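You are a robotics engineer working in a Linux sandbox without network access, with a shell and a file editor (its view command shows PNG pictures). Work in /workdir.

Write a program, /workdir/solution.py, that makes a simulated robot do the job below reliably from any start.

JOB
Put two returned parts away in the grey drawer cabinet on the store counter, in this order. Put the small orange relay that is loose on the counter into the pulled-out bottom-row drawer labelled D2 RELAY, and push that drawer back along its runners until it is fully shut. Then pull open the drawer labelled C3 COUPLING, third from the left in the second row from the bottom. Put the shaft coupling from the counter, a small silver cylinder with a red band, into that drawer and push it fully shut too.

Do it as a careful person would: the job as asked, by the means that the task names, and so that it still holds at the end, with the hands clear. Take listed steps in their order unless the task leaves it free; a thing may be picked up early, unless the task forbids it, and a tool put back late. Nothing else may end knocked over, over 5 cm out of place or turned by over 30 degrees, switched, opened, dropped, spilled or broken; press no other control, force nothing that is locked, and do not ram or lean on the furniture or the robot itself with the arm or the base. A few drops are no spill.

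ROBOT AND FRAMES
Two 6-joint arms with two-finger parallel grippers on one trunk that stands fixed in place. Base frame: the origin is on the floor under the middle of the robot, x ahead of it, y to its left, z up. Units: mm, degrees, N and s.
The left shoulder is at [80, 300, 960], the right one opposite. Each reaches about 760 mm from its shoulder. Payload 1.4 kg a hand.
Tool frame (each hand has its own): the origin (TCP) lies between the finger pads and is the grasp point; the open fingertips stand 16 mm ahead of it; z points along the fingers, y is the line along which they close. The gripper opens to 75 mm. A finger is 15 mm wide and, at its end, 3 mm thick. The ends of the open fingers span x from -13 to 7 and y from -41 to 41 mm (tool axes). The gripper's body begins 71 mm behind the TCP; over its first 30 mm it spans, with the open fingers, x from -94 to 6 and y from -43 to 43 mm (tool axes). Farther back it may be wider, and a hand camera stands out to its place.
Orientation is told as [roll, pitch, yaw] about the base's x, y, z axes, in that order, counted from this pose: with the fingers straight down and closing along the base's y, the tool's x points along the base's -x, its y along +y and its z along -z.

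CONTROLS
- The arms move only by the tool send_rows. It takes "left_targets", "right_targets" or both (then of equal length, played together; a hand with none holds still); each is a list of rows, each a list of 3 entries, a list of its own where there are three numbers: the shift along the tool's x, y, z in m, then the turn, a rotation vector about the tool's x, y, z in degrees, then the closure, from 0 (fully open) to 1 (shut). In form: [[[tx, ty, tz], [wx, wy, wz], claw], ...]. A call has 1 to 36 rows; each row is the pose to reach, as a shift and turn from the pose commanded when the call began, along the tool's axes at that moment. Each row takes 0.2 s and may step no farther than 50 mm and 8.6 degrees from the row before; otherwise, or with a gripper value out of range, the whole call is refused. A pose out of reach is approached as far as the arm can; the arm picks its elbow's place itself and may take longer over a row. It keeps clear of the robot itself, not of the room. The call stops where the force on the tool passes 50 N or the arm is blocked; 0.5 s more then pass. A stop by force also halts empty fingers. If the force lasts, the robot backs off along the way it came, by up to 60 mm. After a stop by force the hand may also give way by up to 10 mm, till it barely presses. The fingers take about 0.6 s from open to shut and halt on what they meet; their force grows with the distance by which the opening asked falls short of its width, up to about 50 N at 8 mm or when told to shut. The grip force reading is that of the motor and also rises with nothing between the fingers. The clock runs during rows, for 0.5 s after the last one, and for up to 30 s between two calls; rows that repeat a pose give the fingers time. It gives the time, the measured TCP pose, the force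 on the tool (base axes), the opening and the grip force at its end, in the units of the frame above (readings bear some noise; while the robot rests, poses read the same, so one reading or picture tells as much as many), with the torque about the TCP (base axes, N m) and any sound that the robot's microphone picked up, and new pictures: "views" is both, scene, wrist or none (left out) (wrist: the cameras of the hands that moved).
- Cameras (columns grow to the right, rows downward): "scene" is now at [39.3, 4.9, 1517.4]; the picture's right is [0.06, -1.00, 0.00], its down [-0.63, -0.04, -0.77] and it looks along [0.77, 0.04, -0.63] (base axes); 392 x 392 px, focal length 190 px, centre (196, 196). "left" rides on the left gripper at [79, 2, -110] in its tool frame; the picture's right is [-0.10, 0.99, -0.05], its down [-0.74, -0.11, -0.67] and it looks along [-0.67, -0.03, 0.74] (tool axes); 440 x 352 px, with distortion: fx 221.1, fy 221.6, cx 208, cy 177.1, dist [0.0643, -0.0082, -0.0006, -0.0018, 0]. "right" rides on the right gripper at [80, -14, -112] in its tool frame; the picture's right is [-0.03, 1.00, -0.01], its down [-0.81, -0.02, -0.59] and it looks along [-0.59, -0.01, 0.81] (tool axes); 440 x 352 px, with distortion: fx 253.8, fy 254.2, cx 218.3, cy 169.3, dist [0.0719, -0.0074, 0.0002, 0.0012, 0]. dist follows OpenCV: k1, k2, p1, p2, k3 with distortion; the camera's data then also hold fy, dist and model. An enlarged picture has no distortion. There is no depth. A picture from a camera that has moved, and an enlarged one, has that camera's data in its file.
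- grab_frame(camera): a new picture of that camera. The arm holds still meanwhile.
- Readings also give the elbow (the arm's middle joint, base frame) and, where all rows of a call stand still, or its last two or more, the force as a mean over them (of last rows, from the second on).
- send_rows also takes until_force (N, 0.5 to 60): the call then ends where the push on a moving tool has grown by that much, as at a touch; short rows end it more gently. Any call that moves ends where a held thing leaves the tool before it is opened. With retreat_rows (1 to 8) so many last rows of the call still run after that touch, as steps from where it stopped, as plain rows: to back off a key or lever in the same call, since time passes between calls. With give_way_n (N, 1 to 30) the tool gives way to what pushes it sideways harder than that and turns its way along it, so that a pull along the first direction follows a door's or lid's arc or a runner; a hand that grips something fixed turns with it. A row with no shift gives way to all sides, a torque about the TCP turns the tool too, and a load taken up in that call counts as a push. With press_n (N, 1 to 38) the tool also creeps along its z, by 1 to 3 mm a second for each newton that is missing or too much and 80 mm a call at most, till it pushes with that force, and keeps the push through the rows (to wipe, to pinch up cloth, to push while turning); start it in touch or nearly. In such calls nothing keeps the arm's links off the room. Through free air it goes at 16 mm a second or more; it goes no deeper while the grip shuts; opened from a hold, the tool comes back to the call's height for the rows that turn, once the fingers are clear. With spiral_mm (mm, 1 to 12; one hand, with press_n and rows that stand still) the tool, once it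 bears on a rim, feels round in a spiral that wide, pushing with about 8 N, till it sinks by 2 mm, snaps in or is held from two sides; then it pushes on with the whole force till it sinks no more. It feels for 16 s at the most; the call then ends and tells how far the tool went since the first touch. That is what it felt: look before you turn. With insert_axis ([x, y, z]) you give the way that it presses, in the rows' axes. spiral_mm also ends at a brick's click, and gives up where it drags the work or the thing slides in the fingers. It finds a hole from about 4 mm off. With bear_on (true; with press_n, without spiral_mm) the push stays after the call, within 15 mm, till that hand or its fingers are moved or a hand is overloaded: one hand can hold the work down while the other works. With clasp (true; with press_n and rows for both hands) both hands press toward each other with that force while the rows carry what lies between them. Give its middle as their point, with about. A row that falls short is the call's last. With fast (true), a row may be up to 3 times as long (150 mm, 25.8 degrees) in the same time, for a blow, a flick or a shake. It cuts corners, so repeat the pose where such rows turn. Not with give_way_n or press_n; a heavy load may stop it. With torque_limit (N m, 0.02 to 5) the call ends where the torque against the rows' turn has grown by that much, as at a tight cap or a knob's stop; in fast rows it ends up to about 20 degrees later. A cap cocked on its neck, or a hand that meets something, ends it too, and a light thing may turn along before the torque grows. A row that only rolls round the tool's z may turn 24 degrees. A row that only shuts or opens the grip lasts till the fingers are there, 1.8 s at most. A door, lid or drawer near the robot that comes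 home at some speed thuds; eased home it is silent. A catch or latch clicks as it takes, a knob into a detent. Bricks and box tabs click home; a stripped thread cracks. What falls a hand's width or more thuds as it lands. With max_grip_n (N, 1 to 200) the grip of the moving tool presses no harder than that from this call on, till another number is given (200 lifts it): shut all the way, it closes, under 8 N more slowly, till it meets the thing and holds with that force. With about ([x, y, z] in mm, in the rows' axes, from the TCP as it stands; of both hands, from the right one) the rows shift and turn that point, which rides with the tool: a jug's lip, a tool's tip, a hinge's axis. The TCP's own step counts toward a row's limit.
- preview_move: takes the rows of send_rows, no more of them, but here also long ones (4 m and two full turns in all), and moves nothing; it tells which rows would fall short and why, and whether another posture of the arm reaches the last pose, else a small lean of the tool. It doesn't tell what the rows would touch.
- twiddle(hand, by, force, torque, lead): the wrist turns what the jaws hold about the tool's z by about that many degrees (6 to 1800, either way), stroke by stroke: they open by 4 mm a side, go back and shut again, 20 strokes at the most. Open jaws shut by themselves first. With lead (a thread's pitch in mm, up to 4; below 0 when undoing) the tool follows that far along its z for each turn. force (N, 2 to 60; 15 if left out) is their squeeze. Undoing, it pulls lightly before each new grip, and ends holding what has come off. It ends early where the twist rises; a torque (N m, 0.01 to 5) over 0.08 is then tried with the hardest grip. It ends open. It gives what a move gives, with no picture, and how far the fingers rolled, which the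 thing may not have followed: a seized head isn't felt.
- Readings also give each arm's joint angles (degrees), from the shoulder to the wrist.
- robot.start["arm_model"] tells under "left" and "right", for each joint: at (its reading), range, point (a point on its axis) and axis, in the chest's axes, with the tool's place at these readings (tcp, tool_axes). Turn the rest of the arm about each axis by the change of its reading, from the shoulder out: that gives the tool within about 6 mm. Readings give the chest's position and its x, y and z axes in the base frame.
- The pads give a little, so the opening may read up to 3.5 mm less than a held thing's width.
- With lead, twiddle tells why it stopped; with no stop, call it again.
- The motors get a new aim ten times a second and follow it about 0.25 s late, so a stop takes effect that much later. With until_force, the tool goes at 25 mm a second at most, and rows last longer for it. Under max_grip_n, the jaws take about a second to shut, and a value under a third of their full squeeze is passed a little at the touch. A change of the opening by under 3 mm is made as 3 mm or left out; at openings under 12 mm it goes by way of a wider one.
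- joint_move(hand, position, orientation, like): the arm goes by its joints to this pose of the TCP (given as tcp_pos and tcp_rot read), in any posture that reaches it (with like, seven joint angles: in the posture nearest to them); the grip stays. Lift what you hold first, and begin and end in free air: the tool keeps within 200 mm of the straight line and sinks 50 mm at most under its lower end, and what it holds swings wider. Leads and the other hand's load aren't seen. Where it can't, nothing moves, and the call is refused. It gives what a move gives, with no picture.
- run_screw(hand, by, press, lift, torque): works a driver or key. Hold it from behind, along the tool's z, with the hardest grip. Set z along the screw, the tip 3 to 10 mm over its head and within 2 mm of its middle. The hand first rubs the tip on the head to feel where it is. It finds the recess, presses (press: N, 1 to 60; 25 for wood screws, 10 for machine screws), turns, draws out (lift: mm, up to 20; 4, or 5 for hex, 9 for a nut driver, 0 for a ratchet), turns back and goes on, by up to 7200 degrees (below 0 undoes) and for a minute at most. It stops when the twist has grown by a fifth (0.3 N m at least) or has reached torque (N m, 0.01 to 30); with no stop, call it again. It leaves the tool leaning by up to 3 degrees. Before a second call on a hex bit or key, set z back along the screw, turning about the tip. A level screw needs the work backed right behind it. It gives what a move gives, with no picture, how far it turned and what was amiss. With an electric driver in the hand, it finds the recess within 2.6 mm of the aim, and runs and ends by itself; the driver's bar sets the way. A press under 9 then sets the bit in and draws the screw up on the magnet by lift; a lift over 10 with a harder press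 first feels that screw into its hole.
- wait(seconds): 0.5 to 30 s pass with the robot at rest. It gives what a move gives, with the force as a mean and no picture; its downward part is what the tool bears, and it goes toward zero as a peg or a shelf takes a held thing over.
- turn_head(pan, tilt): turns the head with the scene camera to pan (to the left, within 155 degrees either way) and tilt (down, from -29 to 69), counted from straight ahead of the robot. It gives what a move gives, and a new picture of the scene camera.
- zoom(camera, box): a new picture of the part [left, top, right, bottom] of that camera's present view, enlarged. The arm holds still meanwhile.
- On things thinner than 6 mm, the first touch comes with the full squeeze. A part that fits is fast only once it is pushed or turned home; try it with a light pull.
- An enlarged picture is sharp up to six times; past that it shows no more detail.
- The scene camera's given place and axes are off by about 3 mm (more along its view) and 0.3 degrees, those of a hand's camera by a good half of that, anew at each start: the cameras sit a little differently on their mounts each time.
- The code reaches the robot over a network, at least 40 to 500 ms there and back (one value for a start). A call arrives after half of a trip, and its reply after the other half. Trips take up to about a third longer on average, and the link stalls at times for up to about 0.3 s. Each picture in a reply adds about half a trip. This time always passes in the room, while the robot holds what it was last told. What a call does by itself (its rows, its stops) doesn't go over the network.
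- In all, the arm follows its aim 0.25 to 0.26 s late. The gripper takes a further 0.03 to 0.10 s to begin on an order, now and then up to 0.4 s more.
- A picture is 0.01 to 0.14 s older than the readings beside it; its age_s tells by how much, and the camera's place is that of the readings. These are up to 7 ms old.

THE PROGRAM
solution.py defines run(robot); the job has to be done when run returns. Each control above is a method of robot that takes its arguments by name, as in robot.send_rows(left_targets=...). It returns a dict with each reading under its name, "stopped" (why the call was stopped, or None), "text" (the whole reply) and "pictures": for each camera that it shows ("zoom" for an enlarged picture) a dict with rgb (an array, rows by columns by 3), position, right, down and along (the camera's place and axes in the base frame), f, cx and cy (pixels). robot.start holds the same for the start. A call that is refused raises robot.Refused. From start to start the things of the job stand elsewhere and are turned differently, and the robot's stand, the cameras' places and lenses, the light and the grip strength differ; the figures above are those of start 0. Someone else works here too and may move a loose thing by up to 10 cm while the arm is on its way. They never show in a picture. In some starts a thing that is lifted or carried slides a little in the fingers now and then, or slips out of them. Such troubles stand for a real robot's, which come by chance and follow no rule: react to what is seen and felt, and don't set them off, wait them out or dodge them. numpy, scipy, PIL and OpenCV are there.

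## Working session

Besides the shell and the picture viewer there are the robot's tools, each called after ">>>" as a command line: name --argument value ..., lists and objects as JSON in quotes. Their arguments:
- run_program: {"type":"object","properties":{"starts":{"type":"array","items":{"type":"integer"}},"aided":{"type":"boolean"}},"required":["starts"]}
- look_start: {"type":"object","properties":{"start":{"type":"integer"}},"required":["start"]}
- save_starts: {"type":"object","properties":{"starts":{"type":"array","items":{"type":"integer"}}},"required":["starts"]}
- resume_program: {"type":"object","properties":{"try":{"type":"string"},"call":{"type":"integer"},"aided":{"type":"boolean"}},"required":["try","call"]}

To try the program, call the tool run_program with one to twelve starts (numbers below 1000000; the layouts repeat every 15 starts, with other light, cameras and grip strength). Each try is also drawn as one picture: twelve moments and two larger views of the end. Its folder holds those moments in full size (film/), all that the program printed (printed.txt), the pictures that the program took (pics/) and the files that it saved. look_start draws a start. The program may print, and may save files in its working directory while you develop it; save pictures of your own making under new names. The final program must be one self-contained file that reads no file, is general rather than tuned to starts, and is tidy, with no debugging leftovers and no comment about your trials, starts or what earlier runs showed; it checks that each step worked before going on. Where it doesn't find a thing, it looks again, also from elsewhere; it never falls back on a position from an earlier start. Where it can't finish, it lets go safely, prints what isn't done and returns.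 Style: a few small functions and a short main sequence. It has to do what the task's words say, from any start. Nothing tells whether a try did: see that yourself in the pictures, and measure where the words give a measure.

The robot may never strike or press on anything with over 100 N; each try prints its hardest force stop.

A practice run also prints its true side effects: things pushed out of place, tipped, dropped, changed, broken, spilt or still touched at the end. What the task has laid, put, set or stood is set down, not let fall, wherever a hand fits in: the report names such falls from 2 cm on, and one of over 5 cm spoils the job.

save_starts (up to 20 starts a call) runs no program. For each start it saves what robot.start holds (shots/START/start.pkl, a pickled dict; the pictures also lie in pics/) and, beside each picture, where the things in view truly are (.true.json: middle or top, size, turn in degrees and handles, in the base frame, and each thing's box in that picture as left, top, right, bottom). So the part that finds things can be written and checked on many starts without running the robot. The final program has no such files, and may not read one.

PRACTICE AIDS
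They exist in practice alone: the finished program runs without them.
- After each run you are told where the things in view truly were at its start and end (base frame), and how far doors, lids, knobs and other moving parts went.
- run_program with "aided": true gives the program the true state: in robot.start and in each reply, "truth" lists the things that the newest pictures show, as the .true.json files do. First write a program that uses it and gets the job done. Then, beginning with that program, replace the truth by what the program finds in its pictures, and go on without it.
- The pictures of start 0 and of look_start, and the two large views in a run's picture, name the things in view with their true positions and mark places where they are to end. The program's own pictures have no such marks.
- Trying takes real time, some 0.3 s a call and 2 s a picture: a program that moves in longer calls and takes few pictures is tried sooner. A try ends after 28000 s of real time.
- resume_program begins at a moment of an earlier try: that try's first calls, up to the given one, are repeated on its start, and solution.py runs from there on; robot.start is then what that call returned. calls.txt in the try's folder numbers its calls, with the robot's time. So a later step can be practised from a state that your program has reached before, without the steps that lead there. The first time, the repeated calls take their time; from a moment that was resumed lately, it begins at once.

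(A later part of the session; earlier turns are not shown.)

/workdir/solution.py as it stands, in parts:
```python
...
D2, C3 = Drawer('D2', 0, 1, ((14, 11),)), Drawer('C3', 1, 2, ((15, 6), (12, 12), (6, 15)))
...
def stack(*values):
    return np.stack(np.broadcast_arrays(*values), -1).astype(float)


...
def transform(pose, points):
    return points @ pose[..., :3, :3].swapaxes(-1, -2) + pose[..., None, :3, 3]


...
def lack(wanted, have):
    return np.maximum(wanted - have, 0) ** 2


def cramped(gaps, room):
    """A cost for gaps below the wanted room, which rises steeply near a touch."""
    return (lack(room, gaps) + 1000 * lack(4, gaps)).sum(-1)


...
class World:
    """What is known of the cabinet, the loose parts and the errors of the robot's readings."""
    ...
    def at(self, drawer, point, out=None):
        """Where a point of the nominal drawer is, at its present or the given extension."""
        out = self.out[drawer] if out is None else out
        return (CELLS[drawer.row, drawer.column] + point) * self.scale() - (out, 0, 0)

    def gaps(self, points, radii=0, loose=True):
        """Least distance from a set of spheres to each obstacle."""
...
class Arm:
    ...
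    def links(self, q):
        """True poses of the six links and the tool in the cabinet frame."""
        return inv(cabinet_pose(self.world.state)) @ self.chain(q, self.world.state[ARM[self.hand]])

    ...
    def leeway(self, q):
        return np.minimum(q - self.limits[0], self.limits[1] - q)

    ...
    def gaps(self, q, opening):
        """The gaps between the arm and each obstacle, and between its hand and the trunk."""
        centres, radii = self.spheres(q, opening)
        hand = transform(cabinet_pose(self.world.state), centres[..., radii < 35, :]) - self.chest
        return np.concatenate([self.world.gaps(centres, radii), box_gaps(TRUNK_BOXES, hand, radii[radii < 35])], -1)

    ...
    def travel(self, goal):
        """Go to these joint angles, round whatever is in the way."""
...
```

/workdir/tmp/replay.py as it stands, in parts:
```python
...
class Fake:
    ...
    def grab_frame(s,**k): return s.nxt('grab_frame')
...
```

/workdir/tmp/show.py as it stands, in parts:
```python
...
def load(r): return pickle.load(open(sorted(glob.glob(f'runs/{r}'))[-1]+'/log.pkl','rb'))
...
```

View /workdir/tmp/ev2.png

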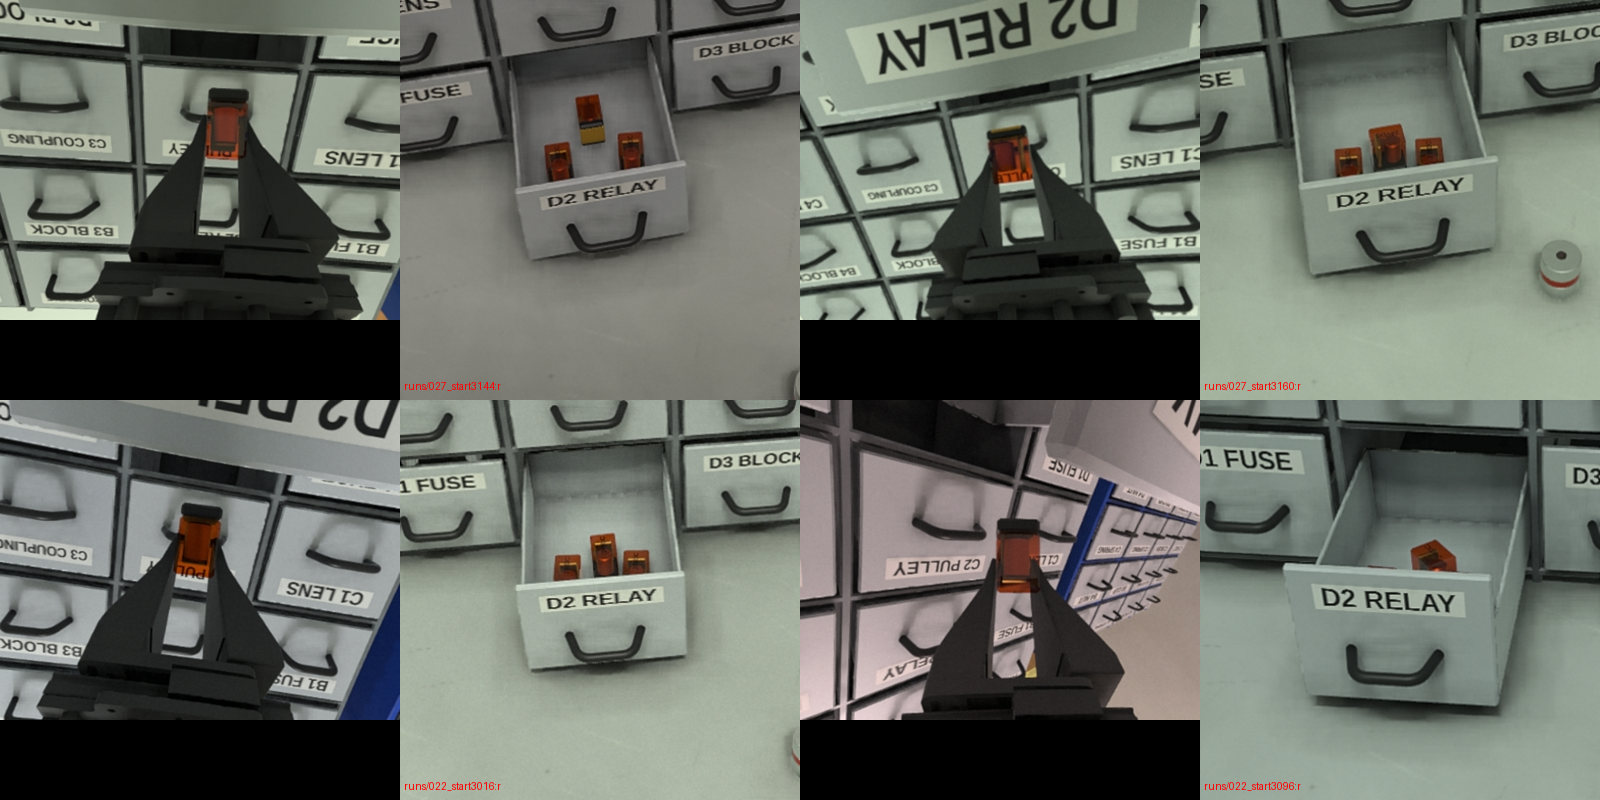

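>>> run_program --starts '[71231,82459,93318,104771,215624,326890,437102,548365,659947,760013,871586,982734]'

```text
start 71231: the program ran to its end; ended at 424 s after 183 calls; force stops 0; side effects: shaft coupling was let fall 3 cm into its place; picture: runs/028_start71231/film.png
truly, at the start (base frame, mm): timer relay middle [466.0, 99.0, 915.0], turned 14.0 degrees; electrics cabinet drawer d-two middle [684.0, 166.0, 942.0], slid to 144.6 (shut 0.0, open 148.0); electrics cabinet drawer c-three middle [845.0, 36.0, 1060.0], slid to 0.0 (shut 0.0, open 148.0); shaft coupling middle [565.0, -7.0, 913.0], turned -13.0 degrees; issue card middle [409.0, 420.0, 896.0], turned -79.0 degrees; pre-inked stamp middle [477.0, 641.0, 932.0], turned -83.0 degrees
truly, at the end (base frame, mm): timer relay middle [875.0, 188.0, 936.0], turned -48.0 degrees; electrics cabinet drawer d-two middle [828.0, 183.0, 942.0], slid to -0.0 (shut 0.0, open 148.0); electrics cabinet drawer c-three middle [845.0, 36.0, 1060.0], slid to -0.0 (shut 0.0, open 148.0); shaft coupling middle [905.0, 74.0, 1051.0], turned -8.0 degrees; issue card middle [409.0, 420.0, 896.0], turned -79.0 degrees; pre-inked stamp middle [477.0, 641.0, 932.0], turned -83.0 degrees
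truly, parts that move: electrics cabinet drawer d-two slides from 0 (shut) to 148 (open) mm: 144.6 at the start, -0 to 144.6 on the way, -0 at the end; electrics cabinet drawer c-three slides from 0 (shut) to 148 (open) mm: 0 at the start, 0 to 147.9 on the way, -0 at the end; electrics cabinet drawer b-one slides from 0 (shut) to 148 (open) mm: 0 at the start, 0 to 0 on the way, 0 at the end; electrics cabinet drawer b-two slides from 0 (shut) to 148 (open) mm: 0 at the start, 0 to 0 on the way, 0 at the end; electrics cabinet drawer c-one slides from 0 (shut) to 148 (open) mm: 0 at the start, 0 to 0 on the way, 0 at the end; electrics cabinet drawer c-two slides from 0 (shut) to 148 (open) mm: 0 at the start, 0 to 0 on the way, 0 at the end; electrics cabinet drawer a-one slides from 0 (shut) to 148 (open) mm: 0 at the start, 0 to 0 on the way, 0 at the end; electrics cabinet drawer a-two slides from 0 (shut) to 148 (open) mm: 0 at the start, 0 to 0 on the way, 0 at the end

start 82459: the program ran to its end; ended at 410 s after 183 calls; force stops 0; side effects: timer relay was let fall 3 cm into its place; picture: runs/028_start82459/film.png
truly, at the start (base frame, mm): timer relay middle [419.0, -115.0, 895.0], turned 81.0 degrees; electrics cabinet drawer d-two middle [714.0, -30.0, 922.0], slid to 143.7 (shut 0.0, open 144.0); electrics cabinet drawer c-three middle [865.0, -189.0, 1038.0], slid to 0.0 (shut 0.0, open 144.0); shaft coupling middle [438.0, -174.0, 896.0], turned 12.0 degrees; issue card middle [461.0, 270.0, 876.0], turned -84.0 degrees; pre-inked stamp middle [402.0, 475.0, 912.0], turned -88.0 degrees
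truly, at the end (base frame, mm): timer relay middle [920.0, -64.0, 915.0], turned 10.0 degrees; electrics cabinet drawer d-two middle [858.0, -24.0, 922.0], slid to -0.0 (shut 0.0, open 144.0); electrics cabinet drawer c-three middle [865.0, -189.0, 1038.0], slid to -0.0 (shut 0.0, open 144.0); shaft coupling middle [940.0, -235.0, 1028.0], turned 113.0 degrees; pre-inked stamp middle [402.0, 475.0, 912.0], turned -88.0 degrees; issue card middle [461.0, 270.0, 876.0], turned -84.0 degrees
truly, parts that move: electrics cabinet drawer d-two slides from 0 (shut) to 144 (open) mm: 143.7 at the start, -0 to 143.7 on the way, -0 at the end; electrics cabinet drawer c-three slides from 0 (shut) to 144 (open) mm: 0 at the start, 0 to 143.7 on the way, -0 at the end; electrics cabinet drawer b-three slides from 0 (shut) to 144 (open) mm: 0 at the start, 0 to 0 on the way, 0 at the end; electrics cabinet drawer b-two slides from 0 (shut) to 144 (open) mm: 0 at the start, 0 to 0 on the way, 0 at the end; electrics cabinet drawer c-two slides from 0 (shut) to 144 (open) mm: 0 at the start, 0 to 0 on the way, 0 at the end; electrics cabinet drawer a-three slides from 0 (shut) to 144 (open) mm: 0 at the start, 0 to 0 on the way, 0 at the end; electrics cabinet drawer a-two slides from 0 (shut) to 144 (open) mm: 0 at the start, 0 to 0 on the way, 0 at the end; electrics cabinet drawer d-three slides from 0 (shut) to 144 (open) mm: 0 at the start, 0 to 0 on the way, 0 at the end

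start 93318: the program ran to its end; ended at 374 s after 191 calls; force stops 0; side effects: shaft coupling was let fall 3 cm into its place; picture: runs/028_start93318/film.png
truly, at the start (base frame, mm): timer relay middle [540.0, -190.0, 803.0], turned -53.0 degrees; electrics cabinet drawer d-two middle [770.0, -148.0, 828.0], slid to 145.5 (shut 0.0, open 146.0); electrics cabinet drawer c-three middle [910.0, -288.0, 935.0], slid to 0.0 (shut 0.0, open 146.0); shaft coupling middle [566.0, -283.0, 801.0], turned 14.0 degrees; pre-inked stamp middle [577.0, 302.0, 817.0], turned -92.0 degrees; issue card middle [599.0, 115.0, 785.0], turned -88.0 degrees
truly, at the end (base frame, mm): timer relay middle [946.0, -200.0, 816.0], turned -174.0 degrees; electrics cabinet drawer d-two middle [915.0, -154.0, 828.0], slid to -0.0 (shut 0.0, open 146.0); electrics cabinet drawer c-three middle [910.0, -288.0, 935.0], slid to -0.0 (shut 0.0, open 146.0); shaft coupling middle [966.0, -326.0, 927.0], turned 19.0 degrees; pre-inked stamp middle [577.0, 302.0, 817.0], turned -92.0 degrees
truly, parts that move: electrics cabinet drawer d-two slides from 0 (shut) to 146 (open) mm: 145.5 at the start, -0 to 145.5 on the way, -0 at the end; electrics cabinet drawer c-three slides from 0 (shut) to 146 (open) mm: 0 at the start, 0 to 145.5 on the way, -0 at the end; electrics cabinet drawer b-three slides from 0 (shut) to 146 (open) mm: 0 at the start, 0 to 0 on the way, 0 at the end; electrics cabinet drawer b-two slides from 0 (shut) to 146 (open) mm: 0 at the start, 0 to 0 on the way, 0 at the end; electrics cabinet drawer a-three slides from 0 (shut) to 146 (open) mm: 0 at the start, 0 to 0 on the way, 0 at the end; electrics cabinet drawer c-two slides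 from 0 (shut) to 146 (open) mm: 0 at the start, 0 to 0 on the way, 0 at the end; electrics cabinet drawer a-two slides from 0 (shut) to 146 (open) mm: 0 at the start, 0 to 0 on the way, 0 at the end; electrics cabinet drawer b-four slides from 0 (shut) to 146 (open) mm: 0 at the start, 0 to 0 on the way, 0 at the end

start 104771: the program ran to its end; ended at 392 s after 180 calls; force stops 0; side effects: shaft coupling was let fall 4 cm into its place; picture: runs/028_start104771/film.png
truly, at the start (base frame, mm): timer relay middle [466.0, 99.0, 915.0], turned 14.0 degrees; electrics cabinet drawer d-two middle [684.0, 166.0, 942.0], slid to 144.6 (shut 0.0, open 148.0); electrics cabinet drawer c-three middle [845.0, 36.0, 1060.0], slid to 0.0 (shut 0.0, open 148.0); shaft coupling middle [565.0, -7.0, 913.0], turned -13.0 degrees; issue card middle [409.0, 420.0, 896.0], turned -79.0 degrees; pre-inked stamp middle [477.0, 641.0, 932.0], turned -83.0 degrees
truly, at the end (base frame, mm): timer relay middle [880.0, 217.0, 936.0], turned -28.0 degrees; electrics cabinet drawer d-two middle [828.0, 183.0, 942.0], slid to -0.0 (shut 0.0, open 148.0); electrics cabinet drawer c-three middle [845.0, 36.0, 1060.0], slid to -0.0 (shut 0.0, open 148.0); shaft coupling middle [902.0, 74.0, 1051.0], turned -10.0 degrees; issue card middle [409.0, 420.0, 896.0], turned -79.0 degrees; pre-inked stamp middle [477.0, 641.0, 932.0], turned -83.0 degrees
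truly, parts that move: electrics cabinet drawer d-two slides from 0 (shut) to 148 (open) mm: 144.6 at the start, -0 to 144.6 on the way, -0 at the end; electrics cabinet drawer c-three slides from 0 (shut) to 148 (open) mm: 0 at the start, 0 to 147.9 on the way, -0 at the end; electrics cabinet drawer b-one slides from 0 (shut) to 148 (open) mm: 0 at the start, 0 to 0 on the way, 0 at the end; electrics cabinet drawer b-two slides from 0 (shut) to 148 (open) mm: 0 at the start, 0 to 0 on the way, 0 at the end; electrics cabinet drawer c-one slides from 0 (shut) to 148 (open) mm: 0 at the start, 0 to 0 on the way, 0 at the end; electrics cabinet drawer c-two slides from 0 (shut) to 148 (open) mm: 0 at the start, 0 to 0 on the way, 0 at the end; electrics cabinet drawer a-one slides from 0 (shut) to 148 (open) mm: 0 at the start, 0 to 0 on the way, 0 at the end; electrics cabinet drawer a-two slides from 0 (shut) to 148 (open) mm: 0 at the start, 0 to 0 on the way, 0 at the end

start 215624: the program ran to its end; ended at 381 s after 177 calls; force stops 0; side effects: timer relay was let fall 2 cm into its place; picture: runs/028_start215624/film.png
truly, at the start (base frame, mm): timer relay middle [360.0, -116.0, 817.0], turned -36.0 degrees; electrics cabinet drawer d-two middle [585.0, -25.0, 843.0], slid to 129.9 (shut 0.0, open 140.0); electrics cabinet drawer c-three middle [713.0, -165.0, 952.0], slid to 0.0 (shut 0.0, open 140.0); shaft coupling middle [311.0, -152.0, 815.0], turned 16.0 degrees; issue card middle [381.0, 241.0, 800.0], turned -87.0 degrees; pre-inked stamp middle [309.0, 430.0, 832.0], turned -91.0 degrees; electrics cabinet drawer d-four middle [710.0, -303.0, 843.0], slid to 0.0 (shut 0.0, open 140.0); electrics cabinet drawer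 c-four middle [710.0, -303.0, 952.0], slid to 0.0 (shut 0.0, open 140.0); fittings cabinet drawer d-four middle [719.0, 306.0, 840.0], slid to 0.0 (shut 0.0, open 141.0); fittings cabinet drawer c-four middle [719.0, 306.0, 944.0], slid to 0.0 (shut 0.0, open 141.0); electrics cabinet drawer d-three middle [713.0, -165.0, 843.0], slid to 0.0 (shut 0.0, open 140.0); camera cable middle [623.0, -570.0, 804.0]; plug-in relay middle [587.0, 3.0, 836.0], turned -5.0 degrees; electrics cabinet drawer b-four middle [710.0, -303.0, 1061.0], slid to 0.0 (shut 0.0, open 140.0); fittings cabinet drawer b-four middle [719.0, 306.0, 1048.0], slid to 0.0 (shut 0.0, open 141.0); fittings cabinet drawer d-three middle [721.0, 447.0, 840.0], slid to 0.0 (shut 0.0, open 141.0)
truly, at the end (base frame, mm): electrics cabinet drawer d-two middle [715.0, -27.0, 843.0], slid to -0.0 (shut 0.0, open 140.0); electrics cabinet drawer c-three middle [713.0, -165.0, 952.0], slid to -0.0 (shut 0.0, open 140.0); shaft coupling middle [749.0, -168.0, 943.0], turned -35.0 degrees; pre-inked stamp middle [309.0, 430.0, 832.0], turned -91.0 degrees; issue card middle [381.0, 241.0, 800.0], turned -87.0 degrees; fittings cabinet drawer a-three middle [721.0, 447.0, 1151.0], slid to 0.0 (shut 0.0, open 141.0); electrics cabinet drawer b-four middle [710.0, -303.0, 1061.0], slid to 0.0 (shut 0.0, open 140.0); electrics cabinet drawer a-four middle [710.0, -303.0, 1169.0], slid to 0.0 (shut 0.0, open 140.0); fittings cabinet drawer b-three middle [721.0, 447.0, 1048.0], slid to 0.0 (shut 0.0, open 141.0)
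truly, parts that move: electrics cabinet drawer d-two slides from 0 (shut) to 140 (open) mm: 129.9 at the start, -0 to 129.9 on the way, -0 at the end; electrics cabinet drawer c-three slides from 0 (shut) to 140 (open) mm: 0 at the start, 0 to 140.2 on the way, -0 at the end; electrics cabinet drawer d-four slides from 0 (shut) to 140 (open) mm: 0 at the start, 0 to 0 on the way, 0 at the end; electrics cabinet drawer c-four slides from 0 (shut) to 140 (open) mm: 0 at the start, 0 to 0 on the way, 0 at the end; fittings cabinet drawer d-four slides from 0 (shut) to 141 (open) mm: 0 at the start, 0 to 0 on the way, 0 at the end; fittings cabinet drawer c-four slides from 0 (shut) to 141 (open) mm: 0 at the start, 0 to 0 on the way, 0 at the end; electrics cabinet drawer d-three slides from 0 (shut) to 140 (open) mm: 0 at the start, 0 to 0 on the way, 0 at the end; electrics cabinet drawer b-four slides from 0 (shut) to 140 (open) mm: 0 at the start, 0 to 0 on the way, 0 at the end

start 326890: the program ran to its end; ended at 382 s after 178 calls; force stops 0; side effects: none; picture: runs/028_start326890/film.png
truly, at the start (base frame, mm): timer relay middle [437.0, 271.0, 795.0], turned 172.0 degrees; electrics cabinet drawer d-two middle [534.0, 369.0, 821.0], slid to 132.7 (shut 0.0, open 140.0); electrics cabinet drawer c-three middle [731.0, 334.0, 931.0], slid to 0.0 (shut 0.0, open 140.0); shaft coupling middle [527.0, 223.0, 793.0], turned 57.0 degrees; issue card middle [206.0, 467.0, 777.0], turned -48.0 degrees; electrics cabinet drawer c-two middle [638.0, 451.0, 931.0], slid to 0.0 (shut 0.0, open 140.0); electrics cabinet drawer d-one middle [545.0, 569.0, 821.0], slid to 0.0 (shut 0.0, open 140.0); electrics cabinet drawer b-two middle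 [638.0, 451.0, 1041.0], slid to 0.0 (shut 0.0, open 140.0); electrics cabinet drawer d-three middle [731.0, 334.0, 821.0], slid to 0.0 (shut 0.0, open 140.0); electrics cabinet drawer b-one middle [545.0, 569.0, 1041.0], slid to 0.0 (shut 0.0, open 140.0); electrics cabinet drawer b-three middle [731.0, 334.0, 1041.0], slid to 0.0 (shut 0.0, open 140.0); electrics cabinet drawer a-two middle [638.0, 451.0, 1151.0], slid to 0.0 (shut 0.0, open 140.0); electrics cabinet drawer a-one middle [545.0, 569.0, 1151.0], slid to 0.0 (shut 0.0, open 140.0); fittings cabinet drawer c-four middle [422.0, 727.0, 919.0], slid to 0.0 (shut 0.0, open 139.0); electrics cabinet drawer a-three middle [731.0, 334.0, 1151.0], slid to 0.0 (shut 0.0, open 140.0); electrics cabinet drawer c-four middle [824.0, 216.0, 931.0], slid to 0.0 (shut 0.0, open 140.0)
truly, at the end (base frame, mm): timer relay middle [658.0, 464.0, 814.0], turned 139.0 degrees; electrics cabinet drawer d-two middle [638.0, 451.0, 821.0], slid to -0.0 (shut 0.0, open 140.0); electrics cabinet drawer c-three middle [731.0, 334.0, 931.0], slid to -0.0 (shut 0.0, open 140.0); shaft coupling middle [752.0, 349.0, 922.0], turned 58.0 degrees; electrics cabinet drawer a-one middle [545.0, 569.0, 1151.0], slid to 0.0 (shut 0.0, open 140.0); electrics cabinet drawer b-one middle [545.0, 569.0, 1041.0], slid to 0.0 (shut 0.0, open 140.0); fittings cabinet drawer a-four middle [422.0, 727.0, 1122.0], slid to 0.0 (shut 0.0, open 139.0); fittings cabinet drawer b-four middle [422.0, 727.0, 1021.0], slid to 0.0 (shut 0.0, open 139.0); electrics cabinet drawer c-one middle [545.0, 569.0, 931.0], slid to 0.0 (shut 0.0, open 140.0); electrics cabinet drawer a-two middle [638.0, 451.0, 1151.0], slid to 0.0 (shut 0.0, open 140.0); issue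 card middle [206.0, 467.0, 777.0], turned -48.0 degrees; electrics cabinet drawer b-two middle [638.0, 451.0, 1041.0], slid to 0.0 (shut 0.0, open 140.0); fittings cabinet drawer c-four middle [422.0, 727.0, 919.0], slid to 0.0 (shut 0.0, open 139.0); fittings cabinet drawer a-three middle [336.0, 835.0, 1122.0], slid to 0.0 (shut 0.0, open 139.0); electrics cabinet drawer c-two middle [638.0, 451.0, 931.0], slid to 0.0 (shut 0.0, open 140.0); pre-inked stamp middle [155.0, 662.0, 809.0], turned -52.0 degrees
truly, parts that move: electrics cabinet drawer d-two slides from 0 (shut) to 140 (open) mm: 132.7 at the start, -0 to 132.7 on the way, -0 at the end; electrics cabinet drawer c-three slides from 0 (shut) to 140 (open) mm: 0 at the start, 0 to 140.2 on the way, -0 at the end; electrics cabinet drawer c-two slides from 0 (shut) to 140 (open) mm: 0 at the start, 0 to 0 on the way, 0 at the end; electrics cabinet drawer d-one slides from 0 (shut) to 140 (open) mm: 0 at the start, 0 to 0 on the way, 0 at the end; electrics cabinet drawer b-two slides from 0 (shut) to 140 (open) mm: 0 at the start, 0 to 0 on the way, 0 at the end; electrics cabinet drawer d-three slides from 0 (shut) to 140 (open) mm: 0 at the start, 0 to 0 on the way, 0 at the end; electrics cabinet drawer b-one slides from 0 (shut) to 140 (open) mm: 0 at the start, 0 to 0 on the way, 0 at the end; electrics cabinet drawer b-three slides from 0 (shut) to 140 (open) mm: 0 at the start, 0 to 0 on the way, 0 at the end

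start 437102: the program ran to its end; ended at 404 s after 176 calls; force stops 0; side effects: none; picture: runs/028_start437102/film.png
truly, at the start (base frame, mm): timer relay middle [462.0, -41.0, 820.0], turned -104.0 degrees; electrics cabinet drawer d-two middle [620.0, -30.0, 845.0], slid to 136.6 (shut 0.0, open 137.0); electrics cabinet drawer c-three middle [747.0, -176.0, 953.0], slid to 0.0 (shut 0.0, open 137.0); shaft coupling middle [468.0, -150.0, 820.0], turned 8.0 degrees; issue card middle [437.0, 246.0, 803.0], turned -90.0 degrees; pre-inked stamp middle [484.0, 430.0, 835.0], turned -94.0 degrees; electrics cabinet drawer d-four middle [738.0, -314.0, 845.0], slid to 0.0 (shut 0.0, open 137.0); electrics cabinet drawer c-four middle [738.0, -314.0, 953.0], slid to 0.0 (shut 0.0, open 137.0); electrics cabinet drawer d-three middle [747.0, -176.0, 845.0], slid to 0.0 (shut 0.0, open 137.0); camera cable middle [610.0, -603.0, 807.0]; fittings cabinet drawer d-four middle [775.0, 294.0, 843.0], slid to 0.0 (shut 0.0, open 140.0); fittings cabinet drawer c-four middle [775.0, 294.0, 946.0], slid to 0.0 (shut 0.0, open 140.0); electrics cabinet drawer b-four middle [738.0, -314.0, 1061.0], slid to 0.0 (shut 0.0, open 137.0); fittings cabinet drawer b-four middle [775.0, 294.0, 1049.0], slid to 0.0 (shut 0.0, open 140.0); fittings cabinet drawer d-three middle [784.0, 433.0, 843.0], slid to 0.0 (shut 0.0, open 140.0); electrics cabinet drawer b-three middle [747.0, -176.0, 1061.0], slid to 0.0 (shut 0.0, open 137.0)
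truly, at the end (base frame, mm): electrics cabinet drawer d-two middle [756.0, -39.0, 845.0], slid to -0.0 (shut 0.0, open 137.0); electrics cabinet drawer c-three middle [747.0, -176.0, 953.0], slid to -0.0 (shut 0.0, open 137.0); pre-inked stamp middle [484.0, 430.0, 835.0], turned -94.0 degrees; issue card middle [437.0, 246.0, 803.0], turned -90.0 degrees
truly, parts that move: electrics cabinet drawer d-two slides from 0 (shut) to 137 (open) mm: 136.6 at the start, 0 to 136.6 on the way, -0 at the end; electrics cabinet drawer c-three slides from 0 (shut) to 137 (open) mm: 0 at the start, 0 to 136.6 on the way, -0 at the end; electrics cabinet drawer d-four slides from 0 (shut) to 137 (open) mm: 0 at the start, 0 to 0 on the way, 0 at the end; electrics cabinet drawer c-four slides from 0 (shut) to 137 (open) mm: 0 at the start, 0 to 0 on the way, 0 at the end; electrics cabinet drawer d-three slides from 0 (shut) to 137 (open) mm: 0 at the start, 0 to 0 on the way, 0 at the end; fittings cabinet drawer d-four slides from 0 (shut) to 140 (open) mm: 0 at the start, 0 to 0 on the way, 0 at the end; fittings cabinet drawer c-four slides from 0 (shut) to 140 (open) mm: 0 at the start, 0 to 0 on the way, 0 at the end; electrics cabinet drawer b-four slides from 0 (shut) to 137 (open) mm: 0 at the start, 0 to 0 on the way, 0 at the end

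start 548365: the program ran to its end; ended at 391 s after 184 calls; force stops 0; side effects: none; picture: runs/028_start548365/film.png
truly, at the start (base frame, mm): timer relay middle [437.0, 271.0, 795.0], turned 172.0 degrees; electrics cabinet drawer d-two middle [534.0, 369.0, 821.0], slid to 132.7 (shut 0.0, open 140.0); electrics cabinet drawer c-three middle [731.0, 334.0, 931.0], slid to 0.0 (shut 0.0, open 140.0); shaft coupling middle [527.0, 223.0, 793.0], turned 57.0 degrees; issue card middle [206.0, 467.0, 777.0], turned -48.0 degrees; electrics cabinet drawer c-two middle [638.0, 451.0, 931.0], slid to 0.0 (shut 0.0, open 140.0); electrics cabinet drawer d-one middle [545.0, 569.0, 821.0], slid to 0.0 (shut 0.0, open 140.0); electrics cabinet drawer b-two middle [638.0, 451.0, 1041.0], slid to 0.0 (shut 0.0, open 140.0); electrics cabinet drawer d-three middle [731.0, 334.0, 821.0], slid to 0.0 (shut 0.0, open 140.0); electrics cabinet drawer b-one middle [545.0, 569.0, 1041.0], slid to 0.0 (shut 0.0, open 140.0); electrics cabinet drawer b-three middle [731.0, 334.0, 1041.0], slid to 0.0 (shut 0.0, open 140.0); electrics cabinet drawer a-two middle [638.0, 451.0, 1151.0], slid to 0.0 (shut 0.0, open 140.0); electrics cabinet drawer a-one middle [545.0, 569.0, 1151.0], slid to 0.0 (shut 0.0, open 140.0); electrics cabinet drawer a-three middle [731.0, 334.0, 1151.0], slid to 0.0 (shut 0.0, open 140.0); fittings cabinet drawer c-four middle [422.0, 727.0, 919.0], slid to 0.0 (shut 0.0, open 139.0); fittings cabinet drawer d-four middle [422.0, 727.0, 817.0], slid to 0.0 (shut 0.0, open 139.0)
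truly, at the end (base frame, mm): electrics cabinet drawer d-two middle [638.0, 451.0, 821.0], slid to -0.0 (shut 0.0, open 140.0); electrics cabinet drawer c-three middle [731.0, 334.0, 931.0], slid to 0.0 (shut 0.0, open 140.0); shaft coupling middle [754.0, 350.0, 922.0], turned 59.0 degrees; electrics cabinet drawer a-one middle [545.0, 569.0, 1151.0], slid to 0.0 (shut 0.0, open 140.0); electrics cabinet drawer b-one middle [545.0, 569.0, 1041.0], slid to 0.0 (shut 0.0, open 140.0); fittings cabinet drawer a-four middle [422.0, 727.0, 1122.0], slid to 0.0 (shut 0.0, open 139.0); fittings cabinet drawer b-four middle [422.0, 727.0, 1021.0], slid to 0.0 (shut 0.0, open 139.0); electrics cabinet drawer c-one middle [545.0, 569.0, 931.0], slid to 0.0 (shut 0.0, open 140.0); electrics cabinet drawer a-two middle [638.0, 451.0, 1151.0], slid to 0.0 (shut 0.0, open 140.0); issue card middle [206.0, 467.0, 777.0], turned -48.0 degrees; electrics cabinet drawer b-two middle [638.0, 451.0, 1041.0], slid to 0.0 (shut 0.0, open 140.0); fittings cabinet drawer c-four middle [422.0, 727.0, 919.0], slid to 0.0 (shut 0.0, open 139.0); fittings cabinet drawer a-three middle [336.0, 835.0, 1122.0], slid to 0.0 (shut 0.0, open 139.0); electrics cabinet drawer c-two middle [638.0, 451.0, 931.0], slid to 0.0 (shut 0.0, open 140.0); pre-inked stamp middle [155.0, 662.0, 809.0], turned -52.0 degrees; electrics cabinet drawer d-one middle [545.0, 569.0, 821.0], slid to 0.0 (shut 0.0, open 140.0)
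truly, parts that move: electrics cabinet drawer d-two slides from 0 (shut) to 140 (open) mm: 132.7 at the start, -0 to 132.8 on the way, -0 at the end; electrics cabinet drawer c-three slides from 0 (shut) to 140 (open) mm: 0 at the start, 0 to 140.2 on the way, 0 at the end; electrics cabinet drawer c-two slides from 0 (shut) to 140 (open) mm: 0 at the start, 0 to 0 on the way, 0 at the end; electrics cabinet drawer d-one slides from 0 (shut) to 140 (open) mm: 0 at the start, 0 to 0 on the way, 0 at the end; electrics cabinet drawer b-two slides from 0 (shut) to 140 (open) mm: 0 at the start, 0 to 0 on the way, 0 at the end; electrics cabinet drawer d-three slides from 0 (shut) to 140 (open) mm: 0 at the start, 0 to 0 on the way, 0 at the end; electrics cabinet drawer b-one slides from 0 (shut) to 140 (open) mm: 0 at the start, 0 to 0 on the way, 0 at the end; electrics cabinet drawer b-three slides from 0 (shut) to 140 (open) mm: 0 at the start, 0 to 0 on the way, 0 at the end

start 659947: the program ran to its end; ended at 366 s after 180 calls; force stops 0; side effects: shaft coupling was let fall 2 cm into its place; picture: runs/028_start659947/film.png
truly, at the start (base frame, mm): timer relay middle [367.0, 61.0, 889.0], turned -82.0 degrees; electrics cabinet drawer d-two middle [680.0, 112.0, 917.0], slid to 138.8 (shut 0.0, open 147.0); electrics cabinet drawer c-three middle [816.0, -40.0, 1036.0], slid to 0.0 (shut 0.0, open 147.0); shaft coupling middle [399.0, -48.0, 888.0], turned -19.0 degrees; issue card middle [445.0, 401.0, 870.0], turned -87.0 degrees
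truly, at the end (base frame, mm): timer relay middle [842.0, 106.0, 910.0], turned -1.0 degrees; electrics cabinet drawer d-two middle [818.0, 109.0, 917.0], slid to -0.0 (shut 0.0, open 147.0); electrics cabinet drawer c-three middle [816.0, -40.0, 1036.0], slid to -0.0 (shut 0.0, open 147.0); shaft coupling middle [868.0, -58.0, 1028.0], turned 10.0 degrees; pre-inked stamp middle [375.0, 609.0, 906.0], turned -91.0 degrees; issue card middle [445.0, 401.0, 870.0], turned -87.0 degrees
truly, parts that move: electrics cabinet drawer d-two slides from 0 (shut) to 147 (open) mm: 138.8 at the start, -0 to 139 on the way, -0 at the end; electrics cabinet drawer c-three slides from 0 (shut) to 147 (open) mm: 0 at the start, 0 to 147 on the way, -0 at the end; electrics cabinet drawer b-one slides from 0 (shut) to 147 (open) mm: 0 at the start, 0 to 0 on the way, 0 at the end; electrics cabinet drawer b-two slides from 0 (shut) to 147 (open) mm: 0 at the start, 0 to 0 on the way, 0 at the end; electrics cabinet drawer c-one slides from 0 (shut) to 147 (open) mm: 0 at the start, 0 to 0 on the way, 0 at the end; electrics cabinet drawer c-two slides from 0 (shut) to 147 (open) mm: 0 at the start, 0 to 0 on the way, 0 at the end; electrics cabinet drawer a-one slides from 0 (shut) to 147 (open) mm: 0 at the start, 0 to 0 on the way, 0 at the end; electrics cabinet drawer a-two slides from 0 (shut) to 147 (open) mm: 0 at the start, 0 to 0 on the way, 0 at the end

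start 760013: the program ran to its end; ended at 397 s after 168 calls; force stops 0; side effects: none; picture: runs/028_start760013/film.png
truly, at the start (base frame, mm): timer relay middle [460.0, -109.0, 830.0], turned 122.0 degrees; electrics cabinet drawer d-two middle [608.0, -40.0, 856.0], slid to 141.4 (shut 0.0, open 141.0); electrics cabinet drawer c-three middle [739.0, -188.0, 967.0], slid to 0.0 (shut 0.0, open 141.0); shaft coupling middle [380.0, -183.0, 831.0], turned 4.0 degrees; issue card middle [425.0, 237.0, 812.0], turned -90.0 degrees; pre-inked stamp middle [412.0, 430.0, 846.0], turned -94.0 degrees; electrics cabinet drawer d-four middle [729.0, -325.0, 856.0], slid to 0.0 (shut 0.0, open 141.0); electrics cabinet drawer c-four middle [729.0, -325.0, 967.0], slid to 0.0 (shut 0.0, open 141.0); plug-in relay middle [612.0, -13.0, 850.0], turned -8.0 degrees; electrics cabinet drawer d-three middle [739.0, -188.0, 856.0], slid to 0.0 (shut 0.0, open 141.0); fittings cabinet drawer d-four middle [772.0, 283.0, 854.0], slid to 0.0 (shut 0.0, open 144.0); fittings cabinet drawer c-four middle [772.0, 283.0, 959.0], slid to 0.0 (shut 0.0, open 144.0); electrics cabinet drawer b-four middle [729.0, -325.0, 1079.0], slid to 0.0 (shut 0.0, open 141.0); electrics cabinet drawer b-three middle [739.0, -188.0, 1079.0], slid to 0.0 (shut 0.0, open 141.0); fittings cabinet drawer d-three middle [783.0, 426.0, 854.0], slid to 0.0 (shut 0.0, open 144.0); camera cable middle [620.0, -641.0, 816.0]
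truly, at the end (base frame, mm): timer relay middle [774.0, -52.0, 850.0], turned 171.0 degrees; electrics cabinet drawer d-two middle [749.0, -51.0, 856.0], slid to -0.0 (shut 0.0, open 141.0); electrics cabinet drawer c-three middle [739.0, -188.0, 967.0], slid to -0.0 (shut 0.0, open 141.0); pre-inked stamp middle [412.0, 430.0, 846.0], turned -94.0 degrees; issue card middle [425.0, 237.0, 812.0], turned -90.0 degrees
truly, parts that move: electrics cabinet drawer d-two slides from 0 (shut) to 141 (open) mm: 141.4 at the start, -0 to 141.4 on the way, -0 at the end; electrics cabinet drawer c-three slides from 0 (shut) to 141 (open) mm: 0 at the start, 0 to 141.4 on the way, -0 at the end; electrics cabinet drawer d-four slides from 0 (shut) to 141 (open) mm: 0 at the start, 0 to 0 on the way, 0 at the end; electrics cabinet drawer c-four slides from 0 (shut) to 141 (open) mm: 0 at the start, 0 to 0 on the way, 0 at the end; electrics cabinet drawer d-three slides from 0 (shut) to 141 (open) mm: 0 at the start, 0 to 0 on the way, 0 at the end; fittings cabinet drawer d-four slides from 0 (shut) to 144 (open) mm: 0 at the start, 0 to 0 on the way, 0 at the end; fittings cabinet drawer c-four slides from 0 (shut) to 144 (open) mm: 0 at the start, 0 to 0 on the way, 0 at the end; electrics cabinet drawer b-four slides from 0 (shut) to 141 (open) mm: 0 at the start, 0 to 0 on the way, 0 at the end

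start 871586: the program ran to its end; ended at 368 s after 185 calls; force stops 0; side effects: none; picture: runs/028_start871586/film.png
truly, at the start (base frame, mm): timer relay middle [466.0, 99.0, 915.0], turned 14.0 degrees; electrics cabinet drawer d-two middle [684.0, 166.0, 942.0], slid to 144.6 (shut 0.0, open 148.0); electrics cabinet drawer c-three middle [845.0, 36.0, 1060.0], slid to 0.0 (shut 0.0, open 148.0); shaft coupling middle [565.0, -7.0, 913.0], turned -13.0 degrees; issue card middle [409.0, 420.0, 896.0], turned -79.0 degrees; pre-inked stamp middle [477.0, 641.0, 932.0], turned -83.0 degrees
truly, at the end (base frame, mm): timer relay middle [879.0, 177.0, 936.0], turned 25.0 degrees; electrics cabinet drawer d-two middle [828.0, 183.0, 942.0], slid to -0.0 (shut 0.0, open 148.0); electrics cabinet drawer c-three middle [845.0, 36.0, 1060.0], slid to -0.0 (shut 0.0, open 148.0); shaft coupling middle [904.0, 72.0, 1051.0], turned -8.0 degrees; issue card middle [409.0, 420.0, 896.0], turned -79.0 degrees; pre-inked stamp middle [477.0, 641.0, 932.0], turned -83.0 degrees
truly, parts that move: electrics cabinet drawer d-two slides from 0 (shut) to 148 (open) mm: 144.6 at the start, -0 to 144.6 on the way, -0 at the end; electrics cabinet drawer c-three slides from 0 (shut) to 148 (open) mm: 0 at the start, 0 to 147.9 on the way, -0 at the end; electrics cabinet drawer b-one slides from 0 (shut) to 148 (open) mm: 0 at the start, 0 to 0 on the way, 0 at the end; electrics cabinet drawer b-two slides from 0 (shut) to 148 (open) mm: 0 at the start, 0 to 0 on the way, 0 at the end; electrics cabinet drawer c-one slides from 0 (shut) to 148 (open) mm: 0 at the start, 0 to 0 on the way, 0 at the end; electrics cabinet drawer c-two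 slides from 0 (shut) to 148 (open) mm: 0 at the start, 0 to 0 on the way, 0 at the end; electrics cabinet drawer a-one slides from 0 (shut) to 148 (open) mm: -0 at the start, -0 to -0 on the way, -0 at the end; electrics cabinet drawer a-two slides from 0 (shut) to 148 (open) mm: 0 at the start, 0 to 0 on the way, 0 at the end

start 982734: the program ran to its end; ended at 410 s after 177 calls; force stops 0; side effects: none; picture: runs/028_start982734/film.png
truly, at the start (base frame, mm): timer relay middle [290.0, -159.0, 820.0], turned 72.0 degrees; electrics cabinet drawer d-two middle [579.0, -75.0, 842.0], slid to 129.5 (shut 0.0, open 138.0); electrics cabinet drawer c-three middle [699.0, -225.0, 941.0], slid to 0.0 (shut 0.0, open 138.0); shaft coupling middle [349.0, -184.0, 819.0], turned -13.0 degrees; pre-inked stamp middle [365.0, 399.0, 836.0], turned -94.0 degrees; issue card middle [385.0, 208.0, 803.0], turned -90.0 degrees; plug-in relay middle [578.0, -104.0, 838.0], turned -9.0 degrees; electrics cabinet drawer d-four middle [689.0, -366.0, 842.0], slid to 0.0 (shut 0.0, open 138.0); electrics cabinet drawer c-four middle [689.0, -366.0, 941.0], slid to 0.0 (shut 0.0, open 138.0); electrics cabinet drawer d-three middle [699.0, -225.0, 842.0], slid to 0.0 (shut 0.0, open 138.0); plug-in relay middle [583.0, -46.0, 838.0], turned -8.0 degrees; fittings cabinet drawer d-four middle [728.0, 255.0, 844.0], slid to 0.0 (shut 0.0, open 142.0); electrics cabinet drawer b-four middle [689.0, -366.0, 1040.0], slid to 0.0 (shut 0.0, open 138.0); fittings cabinet drawer c-four middle [728.0, 255.0, 948.0], slid to 0.0 (shut 0.0, open 142.0); electrics cabinet drawer b-three middle [699.0, -225.0, 1040.0], slid to 0.0 (shut 0.0, open 138.0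); fittings cabinet drawer d-three middle [738.0, 397.0, 844.0], slid to 0.0 (shut 0.0, open 142.0)
truly, at the end (base frame, mm): electrics cabinet drawer d-two middle [709.0, -84.0, 842.0], slid to -0.0 (shut 0.0, open 138.0); electrics cabinet drawer c-three middle [699.0, -225.0, 941.0], slid to -0.0 (shut 0.0, open 138.0); shaft coupling middle [728.0, -228.0, 936.0], turned -54.0 degrees; pre-inked stamp middle [365.0, 399.0, 836.0], turned -94.0 degrees; issue card middle [385.0, 208.0, 803.0], turned -90.0 degrees; electrics cabinet drawer a-four middle [689.0, -366.0, 1139.0], slid to 0.0 (shut 0.0, open 138.0); electrics cabinet drawer b-four middle [689.0, -366.0, 1040.0], slid to 0.0 (shut 0.0, open 138.0)
truly, parts that move: electrics cabinet drawer d-two slides from 0 (shut) to 138 (open) mm: 129.5 at the start, -0 to 129.5 on the way, -0 at the end; electrics cabinet drawer c-three slides from 0 (shut) to 138 (open) mm: 0 at the start, 0 to 138.2 on the way, -0 at the end; electrics cabinet drawer d-four slides from 0 (shut) to 138 (open) mm: 0 at the start, 0 to 0 on the way, 0 at the end; electrics cabinet drawer c-four slides from 0 (shut) to 138 (open) mm: 0 at the start, 0 to 0 on the way, 0 at the end; electrics cabinet drawer d-three slides from 0 (shut) to 138 (open) mm: 0 at the start, 0 to 0 on the way, 0 at the end; fittings cabinet drawer d-four slides from 0 (shut) to 142 (open) mm: 0 at the start, 0 to 0 on the way, 0 at the end; electrics cabinet drawer b-four slides from 0 (shut) to 138 (open) mm: 0 at the start, 0 to 0 on the way, 0 at the end; fittings cabinet drawer c-four slides from 0 (shut) to 142 (open) mm: 0 at the start, 0 to 0 on the way, 0 at the end
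```

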